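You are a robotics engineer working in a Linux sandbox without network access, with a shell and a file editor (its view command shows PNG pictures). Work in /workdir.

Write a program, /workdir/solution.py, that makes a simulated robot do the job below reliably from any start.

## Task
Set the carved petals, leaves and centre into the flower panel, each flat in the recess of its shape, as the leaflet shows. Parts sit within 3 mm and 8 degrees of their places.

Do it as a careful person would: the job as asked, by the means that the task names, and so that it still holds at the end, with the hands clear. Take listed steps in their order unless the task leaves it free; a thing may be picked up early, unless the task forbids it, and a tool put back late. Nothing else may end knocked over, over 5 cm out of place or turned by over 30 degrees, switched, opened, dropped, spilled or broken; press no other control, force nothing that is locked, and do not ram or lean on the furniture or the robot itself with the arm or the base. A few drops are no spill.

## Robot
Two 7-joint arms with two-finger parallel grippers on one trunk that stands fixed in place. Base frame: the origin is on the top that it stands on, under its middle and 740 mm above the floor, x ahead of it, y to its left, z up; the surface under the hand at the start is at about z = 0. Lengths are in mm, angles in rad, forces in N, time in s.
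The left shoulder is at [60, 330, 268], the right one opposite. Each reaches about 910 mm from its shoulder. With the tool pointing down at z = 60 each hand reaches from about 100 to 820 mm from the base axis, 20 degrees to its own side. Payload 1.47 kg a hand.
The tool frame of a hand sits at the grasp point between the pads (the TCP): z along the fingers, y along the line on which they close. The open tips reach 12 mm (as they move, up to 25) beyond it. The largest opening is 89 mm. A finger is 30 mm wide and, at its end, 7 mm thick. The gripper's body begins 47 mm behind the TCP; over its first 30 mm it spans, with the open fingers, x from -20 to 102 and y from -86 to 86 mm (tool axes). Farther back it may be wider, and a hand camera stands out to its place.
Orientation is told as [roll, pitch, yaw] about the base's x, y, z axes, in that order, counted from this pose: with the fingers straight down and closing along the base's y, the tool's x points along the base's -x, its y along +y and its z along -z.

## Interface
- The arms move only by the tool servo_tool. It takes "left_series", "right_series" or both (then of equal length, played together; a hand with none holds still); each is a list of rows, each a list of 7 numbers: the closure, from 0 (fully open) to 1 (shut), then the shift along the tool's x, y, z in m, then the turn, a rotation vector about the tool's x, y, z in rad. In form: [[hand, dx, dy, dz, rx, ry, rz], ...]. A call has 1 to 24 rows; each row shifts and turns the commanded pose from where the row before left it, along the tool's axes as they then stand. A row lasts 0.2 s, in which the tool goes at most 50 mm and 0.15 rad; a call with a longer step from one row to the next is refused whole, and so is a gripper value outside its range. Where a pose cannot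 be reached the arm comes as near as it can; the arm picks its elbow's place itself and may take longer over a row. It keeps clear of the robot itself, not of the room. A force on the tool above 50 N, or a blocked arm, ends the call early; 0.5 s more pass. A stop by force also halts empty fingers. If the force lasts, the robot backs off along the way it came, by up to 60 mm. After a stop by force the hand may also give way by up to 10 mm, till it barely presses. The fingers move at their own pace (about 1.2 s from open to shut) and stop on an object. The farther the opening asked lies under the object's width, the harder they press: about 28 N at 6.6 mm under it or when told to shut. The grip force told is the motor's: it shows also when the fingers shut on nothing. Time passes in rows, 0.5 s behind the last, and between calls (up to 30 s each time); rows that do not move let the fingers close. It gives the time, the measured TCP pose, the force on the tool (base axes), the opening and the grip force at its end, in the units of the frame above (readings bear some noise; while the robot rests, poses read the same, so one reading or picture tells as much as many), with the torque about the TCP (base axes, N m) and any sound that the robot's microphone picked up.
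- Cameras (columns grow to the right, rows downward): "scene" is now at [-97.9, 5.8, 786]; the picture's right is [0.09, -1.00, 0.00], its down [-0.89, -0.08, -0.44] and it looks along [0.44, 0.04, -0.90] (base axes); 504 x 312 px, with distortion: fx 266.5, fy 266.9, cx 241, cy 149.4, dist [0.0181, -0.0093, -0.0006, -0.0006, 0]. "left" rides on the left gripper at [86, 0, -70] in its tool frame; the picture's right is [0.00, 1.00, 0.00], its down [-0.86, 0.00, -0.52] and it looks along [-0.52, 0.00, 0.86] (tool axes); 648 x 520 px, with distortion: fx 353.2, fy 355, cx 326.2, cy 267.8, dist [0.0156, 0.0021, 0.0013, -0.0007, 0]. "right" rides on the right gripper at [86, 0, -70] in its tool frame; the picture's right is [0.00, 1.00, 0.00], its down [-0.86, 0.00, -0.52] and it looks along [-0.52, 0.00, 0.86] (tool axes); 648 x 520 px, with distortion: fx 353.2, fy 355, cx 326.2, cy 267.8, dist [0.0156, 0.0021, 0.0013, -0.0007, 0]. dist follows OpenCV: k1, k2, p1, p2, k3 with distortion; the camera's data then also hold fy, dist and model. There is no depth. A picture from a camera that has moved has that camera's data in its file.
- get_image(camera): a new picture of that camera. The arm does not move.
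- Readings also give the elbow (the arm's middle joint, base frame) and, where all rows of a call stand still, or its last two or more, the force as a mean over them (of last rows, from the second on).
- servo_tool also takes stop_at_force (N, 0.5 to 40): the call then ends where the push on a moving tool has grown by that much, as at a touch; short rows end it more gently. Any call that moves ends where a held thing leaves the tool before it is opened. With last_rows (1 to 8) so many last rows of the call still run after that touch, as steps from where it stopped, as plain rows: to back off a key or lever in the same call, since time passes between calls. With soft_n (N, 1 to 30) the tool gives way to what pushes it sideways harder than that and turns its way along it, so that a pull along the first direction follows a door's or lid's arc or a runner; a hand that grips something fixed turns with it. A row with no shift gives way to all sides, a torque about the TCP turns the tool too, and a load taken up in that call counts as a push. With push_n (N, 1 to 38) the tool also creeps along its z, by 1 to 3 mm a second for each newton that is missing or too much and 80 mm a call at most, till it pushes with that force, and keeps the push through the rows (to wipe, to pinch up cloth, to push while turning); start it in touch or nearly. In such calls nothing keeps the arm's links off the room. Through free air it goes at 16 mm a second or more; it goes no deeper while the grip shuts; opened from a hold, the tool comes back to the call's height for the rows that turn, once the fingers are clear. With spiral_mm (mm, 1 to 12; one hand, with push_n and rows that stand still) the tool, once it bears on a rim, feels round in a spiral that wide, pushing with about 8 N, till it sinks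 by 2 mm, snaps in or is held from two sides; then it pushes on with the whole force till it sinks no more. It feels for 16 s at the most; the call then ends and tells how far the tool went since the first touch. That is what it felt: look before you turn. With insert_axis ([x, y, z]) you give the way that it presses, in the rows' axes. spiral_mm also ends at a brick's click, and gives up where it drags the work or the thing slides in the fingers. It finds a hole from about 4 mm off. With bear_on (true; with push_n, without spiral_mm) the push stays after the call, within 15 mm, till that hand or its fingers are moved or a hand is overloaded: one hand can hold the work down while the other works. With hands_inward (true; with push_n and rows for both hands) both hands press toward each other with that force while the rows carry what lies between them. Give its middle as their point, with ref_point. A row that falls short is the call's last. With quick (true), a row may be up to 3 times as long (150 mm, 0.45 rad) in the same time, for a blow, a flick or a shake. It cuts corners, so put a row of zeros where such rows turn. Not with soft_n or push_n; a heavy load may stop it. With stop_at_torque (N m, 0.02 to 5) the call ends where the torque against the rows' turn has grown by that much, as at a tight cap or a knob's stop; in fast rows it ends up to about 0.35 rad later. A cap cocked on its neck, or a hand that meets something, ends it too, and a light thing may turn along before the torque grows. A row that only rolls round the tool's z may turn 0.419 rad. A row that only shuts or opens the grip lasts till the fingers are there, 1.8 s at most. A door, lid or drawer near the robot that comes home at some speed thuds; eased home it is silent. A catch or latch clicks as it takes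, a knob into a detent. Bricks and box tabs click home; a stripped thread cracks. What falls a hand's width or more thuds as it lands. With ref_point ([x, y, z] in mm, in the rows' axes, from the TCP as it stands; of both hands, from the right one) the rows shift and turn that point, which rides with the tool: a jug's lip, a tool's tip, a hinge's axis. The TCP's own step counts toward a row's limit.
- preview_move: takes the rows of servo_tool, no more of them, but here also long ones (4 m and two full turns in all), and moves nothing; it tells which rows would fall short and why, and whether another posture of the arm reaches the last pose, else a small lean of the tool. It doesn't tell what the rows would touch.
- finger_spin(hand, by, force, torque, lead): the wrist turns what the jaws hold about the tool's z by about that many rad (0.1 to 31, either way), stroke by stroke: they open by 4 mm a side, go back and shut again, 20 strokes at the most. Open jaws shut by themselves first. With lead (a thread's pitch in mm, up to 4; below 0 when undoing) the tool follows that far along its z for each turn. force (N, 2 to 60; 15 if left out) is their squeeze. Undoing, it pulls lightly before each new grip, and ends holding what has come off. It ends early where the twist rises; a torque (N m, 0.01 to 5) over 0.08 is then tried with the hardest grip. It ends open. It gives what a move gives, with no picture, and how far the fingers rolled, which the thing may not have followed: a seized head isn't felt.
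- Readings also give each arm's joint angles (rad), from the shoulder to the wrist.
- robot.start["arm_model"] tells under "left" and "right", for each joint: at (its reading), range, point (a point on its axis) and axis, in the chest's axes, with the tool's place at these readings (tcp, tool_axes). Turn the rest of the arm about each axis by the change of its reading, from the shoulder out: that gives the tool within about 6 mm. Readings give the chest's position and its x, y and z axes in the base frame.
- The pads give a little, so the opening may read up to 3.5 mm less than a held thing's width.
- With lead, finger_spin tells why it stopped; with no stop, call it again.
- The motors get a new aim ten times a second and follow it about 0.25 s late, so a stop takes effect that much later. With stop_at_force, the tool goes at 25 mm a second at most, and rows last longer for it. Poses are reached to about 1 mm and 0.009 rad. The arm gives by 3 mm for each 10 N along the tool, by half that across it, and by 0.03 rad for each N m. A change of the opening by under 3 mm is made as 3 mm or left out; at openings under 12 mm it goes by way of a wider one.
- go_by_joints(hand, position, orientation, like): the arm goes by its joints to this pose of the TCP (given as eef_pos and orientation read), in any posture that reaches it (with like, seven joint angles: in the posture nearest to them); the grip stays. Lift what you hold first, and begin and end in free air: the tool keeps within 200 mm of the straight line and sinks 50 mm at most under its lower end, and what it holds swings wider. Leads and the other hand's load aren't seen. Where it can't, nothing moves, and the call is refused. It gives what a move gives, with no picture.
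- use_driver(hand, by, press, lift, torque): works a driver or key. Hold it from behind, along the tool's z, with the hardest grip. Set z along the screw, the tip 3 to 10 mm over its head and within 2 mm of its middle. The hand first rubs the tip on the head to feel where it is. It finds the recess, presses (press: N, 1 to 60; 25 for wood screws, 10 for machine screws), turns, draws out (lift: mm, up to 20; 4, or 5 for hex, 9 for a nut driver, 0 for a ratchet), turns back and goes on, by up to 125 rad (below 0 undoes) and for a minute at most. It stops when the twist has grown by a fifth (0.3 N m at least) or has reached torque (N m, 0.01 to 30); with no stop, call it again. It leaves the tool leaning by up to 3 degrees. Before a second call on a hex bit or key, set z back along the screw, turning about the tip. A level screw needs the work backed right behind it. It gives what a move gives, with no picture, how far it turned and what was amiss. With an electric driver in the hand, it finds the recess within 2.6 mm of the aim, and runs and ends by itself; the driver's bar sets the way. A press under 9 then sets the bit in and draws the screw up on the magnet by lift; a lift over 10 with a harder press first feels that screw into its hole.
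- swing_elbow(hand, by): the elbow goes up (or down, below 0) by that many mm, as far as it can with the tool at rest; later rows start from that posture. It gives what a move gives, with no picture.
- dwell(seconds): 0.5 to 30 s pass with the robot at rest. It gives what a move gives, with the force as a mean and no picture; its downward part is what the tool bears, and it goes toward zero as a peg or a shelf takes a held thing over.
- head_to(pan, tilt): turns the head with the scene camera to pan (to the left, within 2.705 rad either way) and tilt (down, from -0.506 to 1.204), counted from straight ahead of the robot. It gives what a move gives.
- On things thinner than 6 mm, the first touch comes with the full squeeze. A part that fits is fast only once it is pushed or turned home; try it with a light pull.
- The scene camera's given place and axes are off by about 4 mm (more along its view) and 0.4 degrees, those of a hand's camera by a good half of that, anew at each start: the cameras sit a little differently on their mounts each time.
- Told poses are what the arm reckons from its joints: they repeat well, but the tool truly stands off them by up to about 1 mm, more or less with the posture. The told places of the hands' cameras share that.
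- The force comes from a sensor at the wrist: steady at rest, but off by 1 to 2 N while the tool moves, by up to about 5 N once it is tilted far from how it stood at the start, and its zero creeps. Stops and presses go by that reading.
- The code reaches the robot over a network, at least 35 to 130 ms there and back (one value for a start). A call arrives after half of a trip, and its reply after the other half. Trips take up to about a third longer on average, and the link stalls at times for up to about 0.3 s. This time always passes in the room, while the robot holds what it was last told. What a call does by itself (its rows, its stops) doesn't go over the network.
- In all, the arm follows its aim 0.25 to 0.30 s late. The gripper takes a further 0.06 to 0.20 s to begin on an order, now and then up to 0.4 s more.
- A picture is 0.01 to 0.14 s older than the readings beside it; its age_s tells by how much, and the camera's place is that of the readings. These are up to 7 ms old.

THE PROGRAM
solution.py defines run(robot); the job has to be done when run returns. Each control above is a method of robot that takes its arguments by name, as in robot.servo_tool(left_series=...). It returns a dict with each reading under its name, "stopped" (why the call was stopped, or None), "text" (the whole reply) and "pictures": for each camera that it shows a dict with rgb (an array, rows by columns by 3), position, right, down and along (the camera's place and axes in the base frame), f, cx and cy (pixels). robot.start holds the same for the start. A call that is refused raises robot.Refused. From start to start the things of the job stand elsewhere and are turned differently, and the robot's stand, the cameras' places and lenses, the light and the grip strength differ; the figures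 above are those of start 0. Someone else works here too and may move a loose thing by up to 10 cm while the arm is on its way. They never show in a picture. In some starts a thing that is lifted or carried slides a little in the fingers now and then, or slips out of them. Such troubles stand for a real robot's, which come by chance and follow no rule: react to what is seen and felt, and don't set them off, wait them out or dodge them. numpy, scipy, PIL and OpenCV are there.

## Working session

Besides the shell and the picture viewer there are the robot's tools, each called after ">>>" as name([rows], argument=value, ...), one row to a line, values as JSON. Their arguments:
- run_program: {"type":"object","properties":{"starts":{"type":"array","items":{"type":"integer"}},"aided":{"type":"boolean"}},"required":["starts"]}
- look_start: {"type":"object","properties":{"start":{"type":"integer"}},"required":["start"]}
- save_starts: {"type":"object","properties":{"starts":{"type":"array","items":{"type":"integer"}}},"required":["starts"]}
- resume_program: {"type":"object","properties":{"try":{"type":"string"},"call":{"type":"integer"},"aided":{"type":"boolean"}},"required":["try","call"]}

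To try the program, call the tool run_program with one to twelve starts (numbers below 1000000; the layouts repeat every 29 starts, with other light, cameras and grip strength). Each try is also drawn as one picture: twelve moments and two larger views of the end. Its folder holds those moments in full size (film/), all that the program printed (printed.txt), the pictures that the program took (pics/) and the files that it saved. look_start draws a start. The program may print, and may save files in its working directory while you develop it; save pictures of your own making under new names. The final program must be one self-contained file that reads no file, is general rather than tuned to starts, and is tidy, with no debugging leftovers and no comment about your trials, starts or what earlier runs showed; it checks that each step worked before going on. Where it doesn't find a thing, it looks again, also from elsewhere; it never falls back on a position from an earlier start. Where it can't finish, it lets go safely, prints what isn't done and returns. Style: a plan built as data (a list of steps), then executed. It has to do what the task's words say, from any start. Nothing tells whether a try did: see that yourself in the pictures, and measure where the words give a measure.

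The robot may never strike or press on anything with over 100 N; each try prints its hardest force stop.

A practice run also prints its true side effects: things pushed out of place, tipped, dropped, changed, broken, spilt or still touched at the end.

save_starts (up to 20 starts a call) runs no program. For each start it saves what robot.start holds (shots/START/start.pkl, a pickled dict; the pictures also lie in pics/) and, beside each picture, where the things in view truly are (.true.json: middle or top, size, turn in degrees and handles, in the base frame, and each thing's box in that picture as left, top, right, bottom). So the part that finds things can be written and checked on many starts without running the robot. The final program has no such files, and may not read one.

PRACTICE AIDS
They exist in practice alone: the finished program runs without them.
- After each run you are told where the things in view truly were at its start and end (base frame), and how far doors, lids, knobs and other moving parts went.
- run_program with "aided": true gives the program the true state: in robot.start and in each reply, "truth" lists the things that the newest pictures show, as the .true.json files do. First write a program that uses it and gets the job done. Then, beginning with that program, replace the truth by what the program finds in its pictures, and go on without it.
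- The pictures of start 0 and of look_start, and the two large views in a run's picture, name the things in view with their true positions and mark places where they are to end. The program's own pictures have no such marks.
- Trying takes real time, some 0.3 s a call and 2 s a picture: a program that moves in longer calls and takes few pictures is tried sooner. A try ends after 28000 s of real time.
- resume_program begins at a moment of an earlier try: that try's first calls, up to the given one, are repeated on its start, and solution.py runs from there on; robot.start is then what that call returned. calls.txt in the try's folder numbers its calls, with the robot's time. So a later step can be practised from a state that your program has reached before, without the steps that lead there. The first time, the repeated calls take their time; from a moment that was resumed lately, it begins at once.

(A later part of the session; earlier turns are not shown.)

>>> run_program(starts=[4,5,6,7,8,9,10,11,12,13,14,15], aided=true)

```text
start 4: the program ran to its end; ended at 26 s after 20 calls; force stops 0; side effects: none; picture: runs/008_start4/film.png
truly, at the start (base frame, mm): round petal middle [313.0, -235.0, 10.0], turned -169.0 degrees; round petal middle [450.0, -371.0, 10.0], turned 23.0 degrees; round petal middle [297.0, -333.0, 10.0], turned -159.0 degrees; round petal middle [487.0, -264.0, 10.0], turned -87.0 degrees; round petal middle [249.0, -233.0, 10.0], turned 36.0 degrees; round petal middle [528.0, -352.0, 10.0], turned -108.0 degrees; round petal middle [433.0, -228.0, 10.0], turned -49.0 degrees; round petal middle [145.0, -71.0, 10.0], turned -179.0 degrees; long petal middle [416.0, 360.0, 8.0], turned 58.0 degrees; long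 petal middle [193.0, 91.0, 8.0], turned -112.0 degrees; long petal middle [438.0, -14.0, 8.0], turned -87.0 degrees; long petal middle [426.0, 448.0, 8.0], turned -102.0 degrees; short petal middle [313.0, 305.0, 8.0], turned -147.0 degrees; short petal middle [190.0, 339.0, 8.0], turned 140.0 degrees; short petal middle [100.0, 120.0, 8.0], turned -100.0 degrees; short petal middle [423.0, 272.0, 8.0], turned 83.0 degrees
truly, at the end (base frame, mm): round petal middle [313.0, -235.0, 10.0], turned -169.0 degrees; round petal middle [450.0, -371.0, 10.0], turned 23.0 degrees; round petal middle [297.0, -333.0, 10.0], turned -159.0 degrees; round petal middle [487.0, -264.0, 10.0], turned -87.0 degrees; round petal middle [249.0, -233.0, 10.0], turned 36.0 degrees; round petal middle [528.0, -352.0, 10.0], turned -108.0 degrees; round petal middle [433.0, -228.0, 10.0], turned -49.0 degrees; round petal middle [145.0, -71.0, 10.0], turned -179.0 degrees; long petal middle [416.0, 360.0, 8.0], turned 58.0 degrees; long petal middle [438.0, -14.0, 8.0], turned -87.0 degrees; long petal middle [426.0, 448.0, 8.0], turned -102.0 degrees; short petal middle [313.0, 305.0, 8.0], turned -147.0 degrees; short petal middle [423.0, 272.0, 8.0], turned 83.0 degrees; carved leaf middle [467.0, 128.0, 8.0], turned 153.0 degrees; carved leaf middle [142.0, -226.0, 8.0], turned 76.0 degrees; grooved post middle [333.0, -640.0, 74.0], turned -90.0 degrees

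start 5: the program ran to its end; ended at 24 s after 20 calls; force stops 0; side effects: none; picture: runs/008_start5/film.png
truly, at the start (base frame, mm): round petal middle [140.0, -187.0, 10.0], turned -132.0 degrees; round petal middle [653.0, -391.0, 10.0], turned 149.0 degrees; round petal middle [366.0, -402.0, 10.0], turned 85.0 degrees; round petal middle [440.0, -250.0, 10.0], turned -177.0 degrees; round petal middle [247.0, -287.0, 10.0], turned 1.0 degrees; round petal middle [213.0, -408.0, 10.0], turned -158.0 degrees; round petal middle [220.0, -331.0, 10.0], turned -44.0 degrees; round petal middle [496.0, -280.0, 10.0], turned -103.0 degrees; long petal middle [228.0, 335.0, 8.0], turned -39.0 degrees; long petal middle [507.0, 226.0, 8.0], turned 24.0 degrees; long petal middle [325.0, 254.0, 8.0], turned -136.0 degrees; short petal middle [486.0, 109.0, 8.0], turned 54.0 degrees; short petal middle [246.0, 205.0, 8.0], turned 93.0 degrees; short petal middle [414.0, 200.0, 8.0], turned -138.0 degrees; short petal middle [590.0, 223.0, 8.0], turned 113.0 degrees; carved leaf middle [338.0, 367.0, 8.0], turned -139.0 degrees
truly, at the end (base frame, mm): round petal middle [140.0, -187.0, 10.0], turned -132.0 degrees; round petal middle [653.0, -391.0, 10.0], turned 149.0 degrees; round petal middle [366.0, -402.0, 10.0], turned 85.0 degrees; round petal middle [440.0, -250.0, 10.0], turned -177.0 degrees; round petal middle [247.0, -287.0, 10.0], turned 1.0 degrees; round petal middle [213.0, -408.0, 10.0], turned -158.0 degrees; round petal middle [220.0, -331.0, 10.0], turned -44.0 degrees; round petal middle [496.0, -280.0, 10.0], turned -103.0 degrees; long petal middle [507.0, 226.0, 8.0], turned 24.0 degrees; long petal middle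 [325.0, 254.0, 8.0], turned -136.0 degrees; short petal middle [486.0, 109.0, 8.0], turned 54.0 degrees; short petal middle [414.0, 200.0, 8.0], turned -138.0 degrees; short petal middle [590.0, 223.0, 8.0], turned 113.0 degrees; carved leaf middle [338.0, 367.0, 8.0], turned -139.0 degrees; carved leaf middle [413.0, -307.0, 8.0], turned -12.0 degrees; flower centre middle [325.0, -255.0, 16.0], turned -92.0 degrees

start 6: the program ran to its end; ended at 23 s after 20 calls; force stops 0; side effects: none; picture: runs/008_start6/film.png
truly, at the start (base frame, mm): round petal middle [324.0, -425.0, 10.0], turned 107.0 degrees; round petal middle [275.0, -311.0, 10.0], turned -100.0 degrees; round petal middle [445.0, -28.0, 10.0], turned 58.0 degrees; round petal middle [398.0, -420.0, 10.0], turned 143.0 degrees; round petal middle [489.0, -429.0, 10.0], turned 127.0 degrees; round petal middle [187.0, -265.0, 10.0], turned 69.0 degrees; round petal middle [444.0, -172.0, 10.0], turned -33.0 degrees; round petal middle [176.0, -334.0, 10.0], turned 143.0 degrees; long petal middle [164.0, 211.0, 8.0], turned 123.0 degrees; long petal middle [528.0, 260.0, 8.0], turned -35.0 degrees; long petal middle [259.0, 364.0, 8.0], turned -155.0 degrees; long petal middle [281.0, 231.0, 8.0], turned -109.0 degrees; short petal middle [370.0, 269.0, 8.0], turned -27.0 degrees; short petal middle [418.0, 370.0, 8.0], turned 9.0 degrees; short petal middle [141.0, 49.0, 8.0], turned -126.0 degrees; short petal middle [538.0, 399.0, 8.0], turned -86.0 degrees
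truly, at the end (base frame, mm): round petal middle [324.0, -425.0, 10.0], turned 107.0 degrees; round petal middle [275.0, -311.0, 10.0], turned -100.0 degrees; round petal middle [445.0, -28.0, 10.0], turned 58.0 degrees; round petal middle [398.0, -420.0, 10.0], turned 143.0 degrees; round petal middle [489.0, -429.0, 10.0], turned 127.0 degrees; round petal middle [187.0, -265.0, 10.0], turned 69.0 degrees; round petal middle [444.0, -172.0, 10.0], turned -33.0 degrees; round petal middle [176.0, -334.0, 10.0], turned 143.0 degrees; long petal middle [164.0, 211.0, 8.0], turned 123.0 degrees; long petal middle [528.0, 260.0, 8.0], turned -35.0 degrees; long petal middle [259.0, 364.0, 8.0], turned -155.0 degrees; long petal middle [281.0, 231.0, 8.0], turned -109.0 degrees; short petal middle [370.0, 269.0, 8.0], turned -27.0 degrees; short petal middle [418.0, 370.0, 8.0], turned 9.0 degrees; short petal middle [141.0, 49.0, 8.0], turned -126.0 degrees; short petal middle [538.0, 399.0, 8.0], turned -86.0 degrees

start 7: the program ran to its end; ended at 23 s after 20 calls; force stops 0; side effects: none; picture: runs/008_start7/film.png
truly, at the start (base frame, mm): round petal middle [359.0, -407.0, 10.0], turned 76.0 degrees; round petal middle [288.0, -367.0, 10.0], turned 117.0 degrees; round petal middle [196.0, -82.0, 10.0], turned 105.0 degrees; round petal middle [418.0, -324.0, 10.0], turned -133.0 degrees; round petal middle [322.0, -279.0, 10.0], turned 121.0 degrees; round petal middle [128.0, -206.0, 10.0], turned -125.0 degrees; round petal middle [481.0, -83.0, 10.0], turned -176.0 degrees; round petal middle [484.0, -185.0, 10.0], turned -58.0 degrees; long petal middle [302.0, 254.0, 8.0], turned 169.0 degrees; long petal middle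 [570.0, 281.0, 8.0], turned 115.0 degrees; short petal middle [138.0, 206.0, 8.0], turned 47.0 degrees; short petal middle [379.0, 419.0, 8.0], turned -62.0 degrees; short petal middle [213.0, 60.0, 8.0], turned -55.0 degrees; short petal middle [564.0, 351.0, 8.0], turned 173.0 degrees; carved leaf middle [443.0, 189.0, 8.0], turned 139.0 degrees; carved leaf middle [519.0, -325.0, 8.0], turned -144.0 degrees
truly, at the end (base frame, mm): round petal middle [359.0, -407.0, 10.0], turned 76.0 degrees; round petal middle [288.0, -367.0, 10.0], turned 117.0 degrees; round petal middle [418.0, -324.0, 10.0], turned -133.0 degrees; round petal middle [322.0, -279.0, 10.0], turned 121.0 degrees; round petal middle [481.0, -83.0, 10.0], turned -176.0 degrees; round petal middle [484.0, -185.0, 10.0], turned -58.0 degrees; long petal middle [302.0, 254.0, 8.0], turned 169.0 degrees; long petal middle [570.0, 281.0, 8.0], turned 115.0 degrees; short petal middle [379.0, 419.0, 8.0], turned -62.0 degrees; short petal middle [564.0, 351.0, 8.0], turned 173.0 degrees; carved leaf middle [443.0, 189.0, 8.0], turned 139.0 degrees; carved leaf middle [519.0, -325.0, 8.0], turned -144.0 degrees; flower centre middle [335.0, 154.0, 16.0], turned -179.0 degrees; lantern roof middle [339.0, -562.0, 39.0], turned -94.0 degrees; grooved post middle [333.0, -690.0, 74.0], turned -90.0 degrees; star knob middle [315.0, 585.0, 11.0], turned 90.0 degrees

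start 8: the program ran to its end; ended at 22 s after 20 calls; force stops 0; side effects: none; picture: runs/008_start8/film.png
truly, at the start (base frame, mm): round petal middle [302.0, -365.0, 10.0], turned -175.0 degrees; round petal middle [209.0, -235.0, 10.0], turned -109.0 degrees; round petal middle [549.0, -361.0, 10.0], turned -43.0 degrees; round petal middle [479.0, -348.0, 10.0], turned -33.0 degrees; round petal middle [305.0, -316.0, 10.0], turned -53.0 degrees; round petal middle [424.0, -286.0, 10.0], turned -110.0 degrees; round petal middle [238.0, -356.0, 10.0], turned 16.0 degrees; long petal middle [457.0, 125.0, 8.0], turned 172.0 degrees; long petal middle [387.0, 224.0, 8.0], turned -171.0 degrees; long petal middle [424.0, 318.0, 8.0], turned 62.0 degrees; long petal middle [579.0, 339.0, 8.0], turned 43.0 degrees; short petal middle [231.0, 270.0, 8.0], turned 116.0 degrees; short petal middle [138.0, 157.0, 8.0], turned 142.0 degrees; short petal middle [231.0, 363.0, 8.0], turned 105.0 degrees; short petal middle [567.0, 216.0, 8.0], turned -9.0 degrees; carved leaf middle [468.0, -38.0, 8.0], turned 136.0 degrees
truly, at the end (base frame, mm): round petal middle [302.0, -365.0, 10.0], turned -175.0 degrees; round petal middle [209.0, -235.0, 10.0], turned -109.0 degrees; round petal middle [549.0, -361.0, 10.0], turned -43.0 degrees; round petal middle [479.0, -348.0, 10.0], turned -33.0 degrees; round petal middle [305.0, -316.0, 10.0], turned -53.0 degrees; round petal middle [424.0, -286.0, 10.0], turned -110.0 degrees; round petal middle [238.0, -356.0, 10.0], turned 16.0 degrees; long petal middle [457.0, 125.0, 8.0], turned 172.0 degrees; long petal middle [387.0, 224.0, 8.0], turned -171.0 degrees; long petal middle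 [424.0, 318.0, 8.0], turned 62.0 degrees; long petal middle [579.0, 339.0, 8.0], turned 43.0 degrees; short petal middle [231.0, 270.0, 8.0], turned 116.0 degrees; short petal middle [138.0, 157.0, 8.0], turned 142.0 degrees; short petal middle [231.0, 363.0, 8.0], turned 105.0 degrees; short petal middle [567.0, 216.0, 8.0], turned -9.0 degrees; carved leaf middle [468.0, -38.0, 8.0], turned 136.0 degrees

start 9: the program ran to its end; ended at 22 s after 20 calls; force stops 0; side effects: none; picture: runs/008_start9/film.png
truly, at the start (base frame, mm): round petal middle [186.0, -351.0, 10.0], turned 46.0 degrees; round petal middle [435.0, -420.0, 10.0], turned 42.0 degrees; round petal middle [422.0, -512.0, 10.0], turned 130.0 degrees; round petal middle [449.0, -227.0, 10.0], turned 28.0 degrees; round petal middle [165.0, -272.0, 10.0], turned -176.0 degrees; round petal middle [291.0, -475.0, 10.0], turned 78.0 degrees; round petal middle [559.0, -407.0, 10.0], turned 67.0 degrees; round petal middle [492.0, -490.0, 10.0], turned -70.0 degrees; long petal middle [548.0, 101.0, 8.0], turned 172.0 degrees; long petal middle [311.0, 163.0, 8.0], turned -1.0 degrees; long petal middle [171.0, 21.0, 8.0], turned 179.0 degrees; long petal middle [323.0, 71.0, 8.0], turned 54.0 degrees; short petal middle [144.0, 254.0, 8.0], turned 12.0 degrees; short petal middle [419.0, 290.0, 8.0], turned 106.0 degrees; short petal middle [550.0, 250.0, 8.0], turned -172.0 degrees; short petal middle [163.0, -45.0, 8.0], turned -146.0 degrees
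truly, at the end (base frame, mm): round petal middle [186.0, -351.0, 10.0], turned 46.0 degrees; round petal middle [435.0, -420.0, 10.0], turned 42.0 degrees; round petal middle [422.0, -512.0, 10.0], turned 130.0 degrees; round petal middle [449.0, -227.0, 10.0], turned 28.0 degrees; round petal middle [165.0, -272.0, 10.0], turned -176.0 degrees; round petal middle [291.0, -475.0, 10.0], turned 78.0 degrees; round petal middle [559.0, -407.0, 10.0], turned 67.0 degrees; round petal middle [492.0, -490.0, 10.0], turned -70.0 degrees; long petal middle [548.0, 101.0, 8.0], turned 172.0 degrees; long petal middle [311.0, 163.0, 8.0], turned -1.0 degrees; long petal middle [171.0, 21.0, 8.0], turned 179.0 degrees; long petal middle [323.0, 71.0, 8.0], turned 54.0 degrees; short petal middle [144.0, 254.0, 8.0], turned 12.0 degrees; short petal middle [419.0, 290.0, 8.0], turned 106.0 degrees; short petal middle [550.0, 250.0, 8.0], turned -172.0 degrees; short petal middle [163.0, -45.0, 8.0], turned -146.0 degrees

start 10: the program ran to its end; ended at 24 s after 20 calls; force stops 0; side effects: none; picture: runs/008_start10/film.png
truly, at the start (base frame, mm): round petal middle [386.0, -280.0, 10.0], turned -78.0 degrees; round petal middle [424.0, -14.0, 10.0], turned 26.0 degrees; round petal middle [496.0, -263.0, 10.0], turned 110.0 degrees; round petal middle [381.0, -377.0, 10.0], turned 180.0 degrees; round petal middle [165.0, -88.0, 10.0], turned 171.0 degrees; long petal middle [280.0, 305.0, 8.0], turned 165.0 degrees; long petal middle [330.0, 438.0, 8.0], turned 17.0 degrees; long petal middle [442.0, 311.0, 8.0], turned -156.0 degrees; long petal middle [429.0, 234.0, 8.0], turned -68.0 degrees; short petal middle [404.0, 437.0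, 8.0], turned 98.0 degrees; short petal middle [198.0, 345.0, 8.0], turned 23.0 degrees; short petal middle [517.0, 343.0, 8.0], turned -36.0 degrees; carved leaf middle [419.0, 126.0, 8.0], turned -108.0 degrees; carved leaf middle [78.0, -88.0, 8.0], turned 35.0 degrees; flower centre middle [396.0, 39.0, 16.0], turned -155.0 degrees; flower panel leaflet middle [583.0, 0.0, 133.0], turned -90.0 degrees
truly, at the end (base frame, mm): round petal middle [289.0, -340.0, 10.0], turned 97.0 degrees; round petal middle [386.0, -280.0, 10.0], turned -78.0 degrees; round petal middle [424.0, -14.0, 10.0], turned 26.0 degrees; round petal middle [496.0, -263.0, 10.0], turned 110.0 degrees; round petal middle [381.0, -377.0, 10.0], turned 180.0 degrees; round petal middle [165.0, -88.0, 10.0], turned 171.0 degrees; round petal middle [226.0, -288.0, 10.0], turned 25.0 degrees; long petal middle [280.0, 305.0, 8.0], turned 165.0 degrees; long petal middle [330.0, 438.0, 8.0], turned 17.0 degrees; long petal middle [442.0, 311.0, 8.0], turned -156.0 degrees; long petal middle [429.0, 234.0, 8.0], turned -68.0 degrees; short petal middle [404.0, 437.0, 8.0], turned 98.0 degrees; short petal middle [198.0, 345.0, 8.0], turned 23.0 degrees; short petal middle [517.0, 343.0, 8.0], turned -36.0 degrees; carved leaf middle [419.0, 126.0, 8.0], turned -108.0 degrees; carved leaf middle [78.0, -88.0, 8.0], turned 35.0 degrees

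start 11: the program ran to its end; ended at 25 s after 20 calls; force stops 0; side effects: none; picture: runs/008_start11/film.png
truly, at the start (base frame, mm): round petal middle [427.0, -298.0, 10.0], turned -142.0 degrees; round petal middle [261.0, -436.0, 10.0], turned 40.0 degrees; round petal middle [66.0, -440.0, 10.0], turned 137.0 degrees; round petal middle [433.0, -134.0, 10.0], turned -118.0 degrees; round petal middle [335.0, -540.0, 10.0], turned 164.0 degrees; round petal middle [309.0, -490.0, 10.0], turned -162.0 degrees; round petal middle [163.0, -583.0, 10.0], turned -101.0 degrees; round petal middle [414.0, -533.0, 10.0], turned 94.0 degrees; long petal middle [531.0, 192.0, 8.0], turned -64.0 degrees; long petal middle [31.0, -127.0, 8.0], turned 137.0 degrees; long petal middle [448.0, 127.0, 8.0], turned -27.0 degrees; short petal middle [180.0, 257.0, 8.0], turned 104.0 degrees; short petal middle [349.0, 167.0, 8.0], turned 23.0 degrees; short petal middle [91.0, 52.0, 8.0], turned 133.0 degrees; carved leaf middle [404.0, -60.0, 8.0], turned -121.0 degrees; carved leaf middle [408.0, -418.0, 8.0], turned -127.0 degrees
truly, at the end (base frame, mm): round petal middle [427.0, -298.0, 10.0], turned -142.0 degrees; round petal middle [261.0, -436.0, 10.0], turned 40.0 degrees; round petal middle [66.0, -440.0, 10.0], turned 137.0 degrees; round petal middle [433.0, -134.0, 10.0], turned -118.0 degrees; round petal middle [335.0, -540.0, 10.0], turned 164.0 degrees; round petal middle [309.0, -490.0, 10.0], turned -162.0 degrees; round petal middle [163.0, -583.0, 10.0], turned -101.0 degrees; round petal middle [414.0, -533.0, 10.0], turned 94.0 degrees; long petal middle [531.0, 192.0, 8.0], turned -64.0 degrees; long petal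 middle [31.0, -127.0, 8.0], turned 137.0 degrees; long petal middle [448.0, 127.0, 8.0], turned -27.0 degrees; short petal middle [180.0, 257.0, 8.0], turned 104.0 degrees; short petal middle [349.0, 167.0, 8.0], turned 23.0 degrees; short petal middle [267.0, 36.0, 8.0], turned 12.0 degrees; short petal middle [91.0, 52.0, 8.0], turned 133.0 degrees; carved leaf middle [404.0, -60.0, 8.0], turned -121.0 degrees

start 12: the program ran to its end; ended at 26 s after 20 calls; force stops 0; side effects: none; picture: runs/008_start12/film.png
truly, at the start (base frame, mm): round petal middle [302.0, -338.0, 10.0], turned -71.0 degrees; round petal middle [480.0, -153.0, 10.0], turned -178.0 degrees; round petal middle [190.0, 1.0, 10.0], turned 62.0 degrees; round petal middle [324.0, -198.0, 10.0], turned -108.0 degrees; round petal middle [433.0, -320.0, 10.0], turned -26.0 degrees; round petal middle [155.0, -158.0, 10.0], turned -92.0 degrees; round petal middle [180.0, -97.0, 10.0], turned -95.0 degrees; round petal middle [597.0, -341.0, 10.0], turned -135.0 degrees; long petal middle [619.0, 400.0, 8.0], turned 31.0 degrees; long petal middle [486.0, 357.0, 8.0], turned 9.0 degrees; long petal middle [271.0, 278.0, 8.0], turned 151.0 degrees; short petal middle [359.0, 385.0, 8.0], turned -16.0 degrees; short petal middle [492.0, 257.0, 8.0], turned -79.0 degrees; carved leaf middle [376.0, 260.0, 8.0], turned -98.0 degrees; carved leaf middle [447.0, -48.0, 8.0], turned 125.0 degrees; flower centre middle [474.0, -207.0, 16.0], turned -28.0 degrees
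truly, at the end (base frame, mm): round petal middle [302.0, -338.0, 10.0], turned -71.0 degrees; round petal middle [480.0, -153.0, 10.0], turned -178.0 degrees; round petal middle [324.0, -198.0, 10.0], turned -108.0 degrees; round petal middle [433.0, -320.0, 10.0], turned -26.0 degrees; round petal middle [597.0, -341.0, 10.0], turned -135.0 degrees; long petal middle [619.0, 400.0, 8.0], turned 31.0 degrees; long petal middle [486.0, 357.0, 8.0], turned 9.0 degrees; long petal middle [271.0, 278.0, 8.0], turned 151.0 degrees; short petal middle [359.0, 385.0, 8.0], turned -16.0 degrees; short petal middle [492.0, 257.0, 8.0], turned -79.0 degrees; carved leaf middle [376.0, 260.0, 8.0], turned -98.0 degrees; carved leaf middle [447.0, -48.0, 8.0], turned 125.0 degrees; flower centre middle [474.0, -207.0, 16.0], turned -28.0 degrees; grooved post middle [333.0, -640.0, 74.0], turned -90.0 degrees; grooved post middle [281.0, -640.0, 74.0], turned -90.0 degrees; grooved post middle [385.0, -640.0, 74.0], turned -90.0 degrees

start 13: the program ran to its end; ended at 25 s after 20 calls; force stops 0; side effects: none; picture: runs/008_start13/film.png
truly, at the start (base frame, mm): round petal middle [196.0, -155.0, 10.0], turned 138.0 degrees; round petal middle [439.0, -154.0, 10.0], turned -134.0 degrees; round petal middle [548.0, -352.0, 10.0], turned -156.0 degrees; round petal middle [359.0, -297.0, 10.0], turned -9.0 degrees; round petal middle [454.0, -318.0, 10.0], turned -34.0 degrees; round petal middle [435.0, -217.0, 10.0], turned 85.0 degrees; round petal middle [191.0, -223.0, 10.0], turned 86.0 degrees; round petal middle [491.0, -392.0, 10.0], turned -35.0 degrees; long petal middle [298.0, 372.0, 8.0], turned 81.0 degrees; long petal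 middle [244.0, 241.0, 8.0], turned 150.0 degrees; long petal middle [202.0, 109.0, 8.0], turned -50.0 degrees; long petal middle [556.0, 311.0, 8.0], turned 19.0 degrees; short petal middle [450.0, 248.0, 8.0], turned -76.0 degrees; short petal middle [480.0, 155.0, 8.0], turned 36.0 degrees; short petal middle [432.0, 324.0, 8.0], turned 70.0 degrees; short petal middle [316.0, 273.0, 8.0], turned 85.0 degrees
truly, at the end (base frame, mm): round petal middle [196.0, -155.0, 10.0], turned 138.0 degrees; round petal middle [439.0, -154.0, 10.0], turned -134.0 degrees; round petal middle [548.0, -352.0, 10.0], turned -156.0 degrees; round petal middle [359.0, -297.0, 10.0], turned -9.0 degrees; round petal middle [454.0, -318.0, 10.0], turned -34.0 degrees; round petal middle [435.0, -217.0, 10.0], turned 85.0 degrees; round petal middle [191.0, -223.0, 10.0], turned 86.0 degrees; round petal middle [491.0, -392.0, 10.0], turned -35.0 degrees; long petal middle [298.0, 372.0, 8.0], turned 81.0 degrees; long petal middle [244.0, 241.0, 8.0], turned 150.0 degrees; long petal middle [202.0, 109.0, 8.0], turned -50.0 degrees; long petal middle [556.0, 311.0, 8.0], turned 19.0 degrees; short petal middle [450.0, 248.0, 8.0], turned -76.0 degrees; short petal middle [480.0, 155.0, 8.0], turned 36.0 degrees; short petal middle [432.0, 324.0, 8.0], turned 70.0 degrees; short petal middle [316.0, 273.0, 8.0], turned 85.0 degrees

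start 14: the program ran to its end; ended at 25 s after 20 calls; force stops 0; side effects: none; picture: runs/008_start14/film.png
truly, at the start (base frame, mm): round petal middle [343.0, -271.0, 10.0], turned 9.0 degrees; round petal middle [500.0, -167.0, 10.0], turned -117.0 degrees; round petal middle [211.0, 51.0, 10.0], turned -76.0 degrees; round petal middle [354.0, -344.0, 10.0], turned 97.0 degrees; round petal middle [510.0, -336.0, 10.0], turned -58.0 degrees; round petal middle [415.0, -367.0, 10.0], turned 106.0 degrees; round petal middle [267.0, -319.0, 10.0], turned 142.0 degrees; round petal middle [551.0, -256.0, 10.0], turned 115.0 degrees; long petal middle [188.0, 234.0, 8.0], turned 85.0 degrees; long petal middle [362.0, 271.0, 8.0], turned -31.0 degrees; long petal middle [542.0, 359.0, 8.0], turned 137.0 degrees; long petal middle [355.0, 357.0, 8.0], turned -101.0 degrees; short petal middle [500.0, 271.0, 8.0], turned 111.0 degrees; short petal middle [437.0, 199.0, 8.0], turned -126.0 degrees; short petal middle [268.0, 250.0, 8.0], turned 141.0 degrees; short petal middle [386.0, 468.0, 8.0], turned -87.0 degrees
truly, at the end (base frame, mm): round petal middle [343.0, -271.0, 10.0], turned 9.0 degrees; round petal middle [500.0, -167.0, 10.0], turned -117.0 degrees; round petal middle [211.0, 51.0, 10.0], turned -76.0 degrees; round petal middle [354.0, -344.0, 10.0], turned 97.0 degrees; round petal middle [510.0, -336.0, 10.0], turned -58.0 degrees; round petal middle [415.0, -367.0, 10.0], turned 106.0 degrees; round petal middle [267.0, -319.0, 10.0], turned 142.0 degrees; round petal middle [551.0, -256.0, 10.0], turned 115.0 degrees; long petal middle [188.0, 234.0, 8.0], turned 85.0 degrees; long petal middle [362.0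, 271.0, 8.0], turned -31.0 degrees; long petal middle [542.0, 359.0, 8.0], turned 137.0 degrees; long petal middle [355.0, 357.0, 8.0], turned -101.0 degrees; short petal middle [500.0, 271.0, 8.0], turned 111.0 degrees; short petal middle [437.0, 199.0, 8.0], turned -126.0 degrees; short petal middle [268.0, 250.0, 8.0], turned 141.0 degrees; short petal middle [386.0, 468.0, 8.0], turned -87.0 degrees

start 15: the program ran to its end; ended at 23 s after 20 calls; force stops 0; side effects: none; picture: runs/008_start15/film.png
truly, at the start (base frame, mm): round petal middle [397.0, -442.0, 10.0], turned 26.0 degrees; round petal middle [347.0, -437.0, 10.0], turned 67.0 degrees; round petal middle [238.0, -377.0, 10.0], turned 22.0 degrees; round petal middle [498.0, -69.0, 10.0], turned 58.0 degrees; round petal middle [333.0, -374.0, 10.0], turned 132.0 degrees; round petal middle [534.0, -406.0, 10.0], turned 137.0 degrees; round petal middle [455.0, -429.0, 10.0], turned -15.0 degrees; round petal middle [182.0, -443.0, 10.0], turned -108.0 degrees; long petal middle [154.0, 100.0, 8.0], turned 169.0 degrees; long petal middle [438.0, 205.0, 8.0], turned -107.0 degrees; long petal middle [206.0, -69.0, 8.0], turned -132.0 degrees; long petal middle [133.0, 201.0, 8.0], turned 56.0 degrees; short petal middle [336.0, 318.0, 8.0], turned -10.0 degrees; short petal middle [172.0, 16.0, 8.0], turned 76.0 degrees; short petal middle [290.0, 133.0, 8.0], turned -1.0 degrees; short petal middle [439.0, 95.0, 8.0], turned 61.0 degrees
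truly, at the end (base frame, mm): round petal middle [397.0, -442.0, 10.0], turned 26.0 degrees; round petal middle [347.0, -437.0, 10.0], turned 67.0 degrees; round petal middle [238.0, -377.0, 10.0], turned 22.0 degrees; round petal middle [498.0, -69.0, 10.0], turned 58.0 degrees; round petal middle [333.0, -374.0, 10.0], turned 132.0 degrees; round petal middle [534.0, -406.0, 10.0], turned 137.0 degrees; round petal middle [455.0, -429.0, 10.0], turned -15.0 degrees; round petal middle [182.0, -443.0, 10.0], turned -108.0 degrees; long petal middle [154.0, 100.0, 8.0], turned 169.0 degrees; long petal middle [438.0, 205.0, 8.0], turned -107.0 degrees; long petal middle [206.0, -69.0, 8.0], turned -132.0 degrees; long petal middle [133.0, 201.0, 8.0], turned 56.0 degrees; short petal middle [336.0, 318.0, 8.0], turned -10.0 degrees; short petal middle [172.0, 16.0, 8.0], turned 76.0 degrees; short petal middle [290.0, 133.0, 8.0], turned -1.0 degrees; short petal middle [439.0, 95.0, 8.0], turned 61.0 degrees
```

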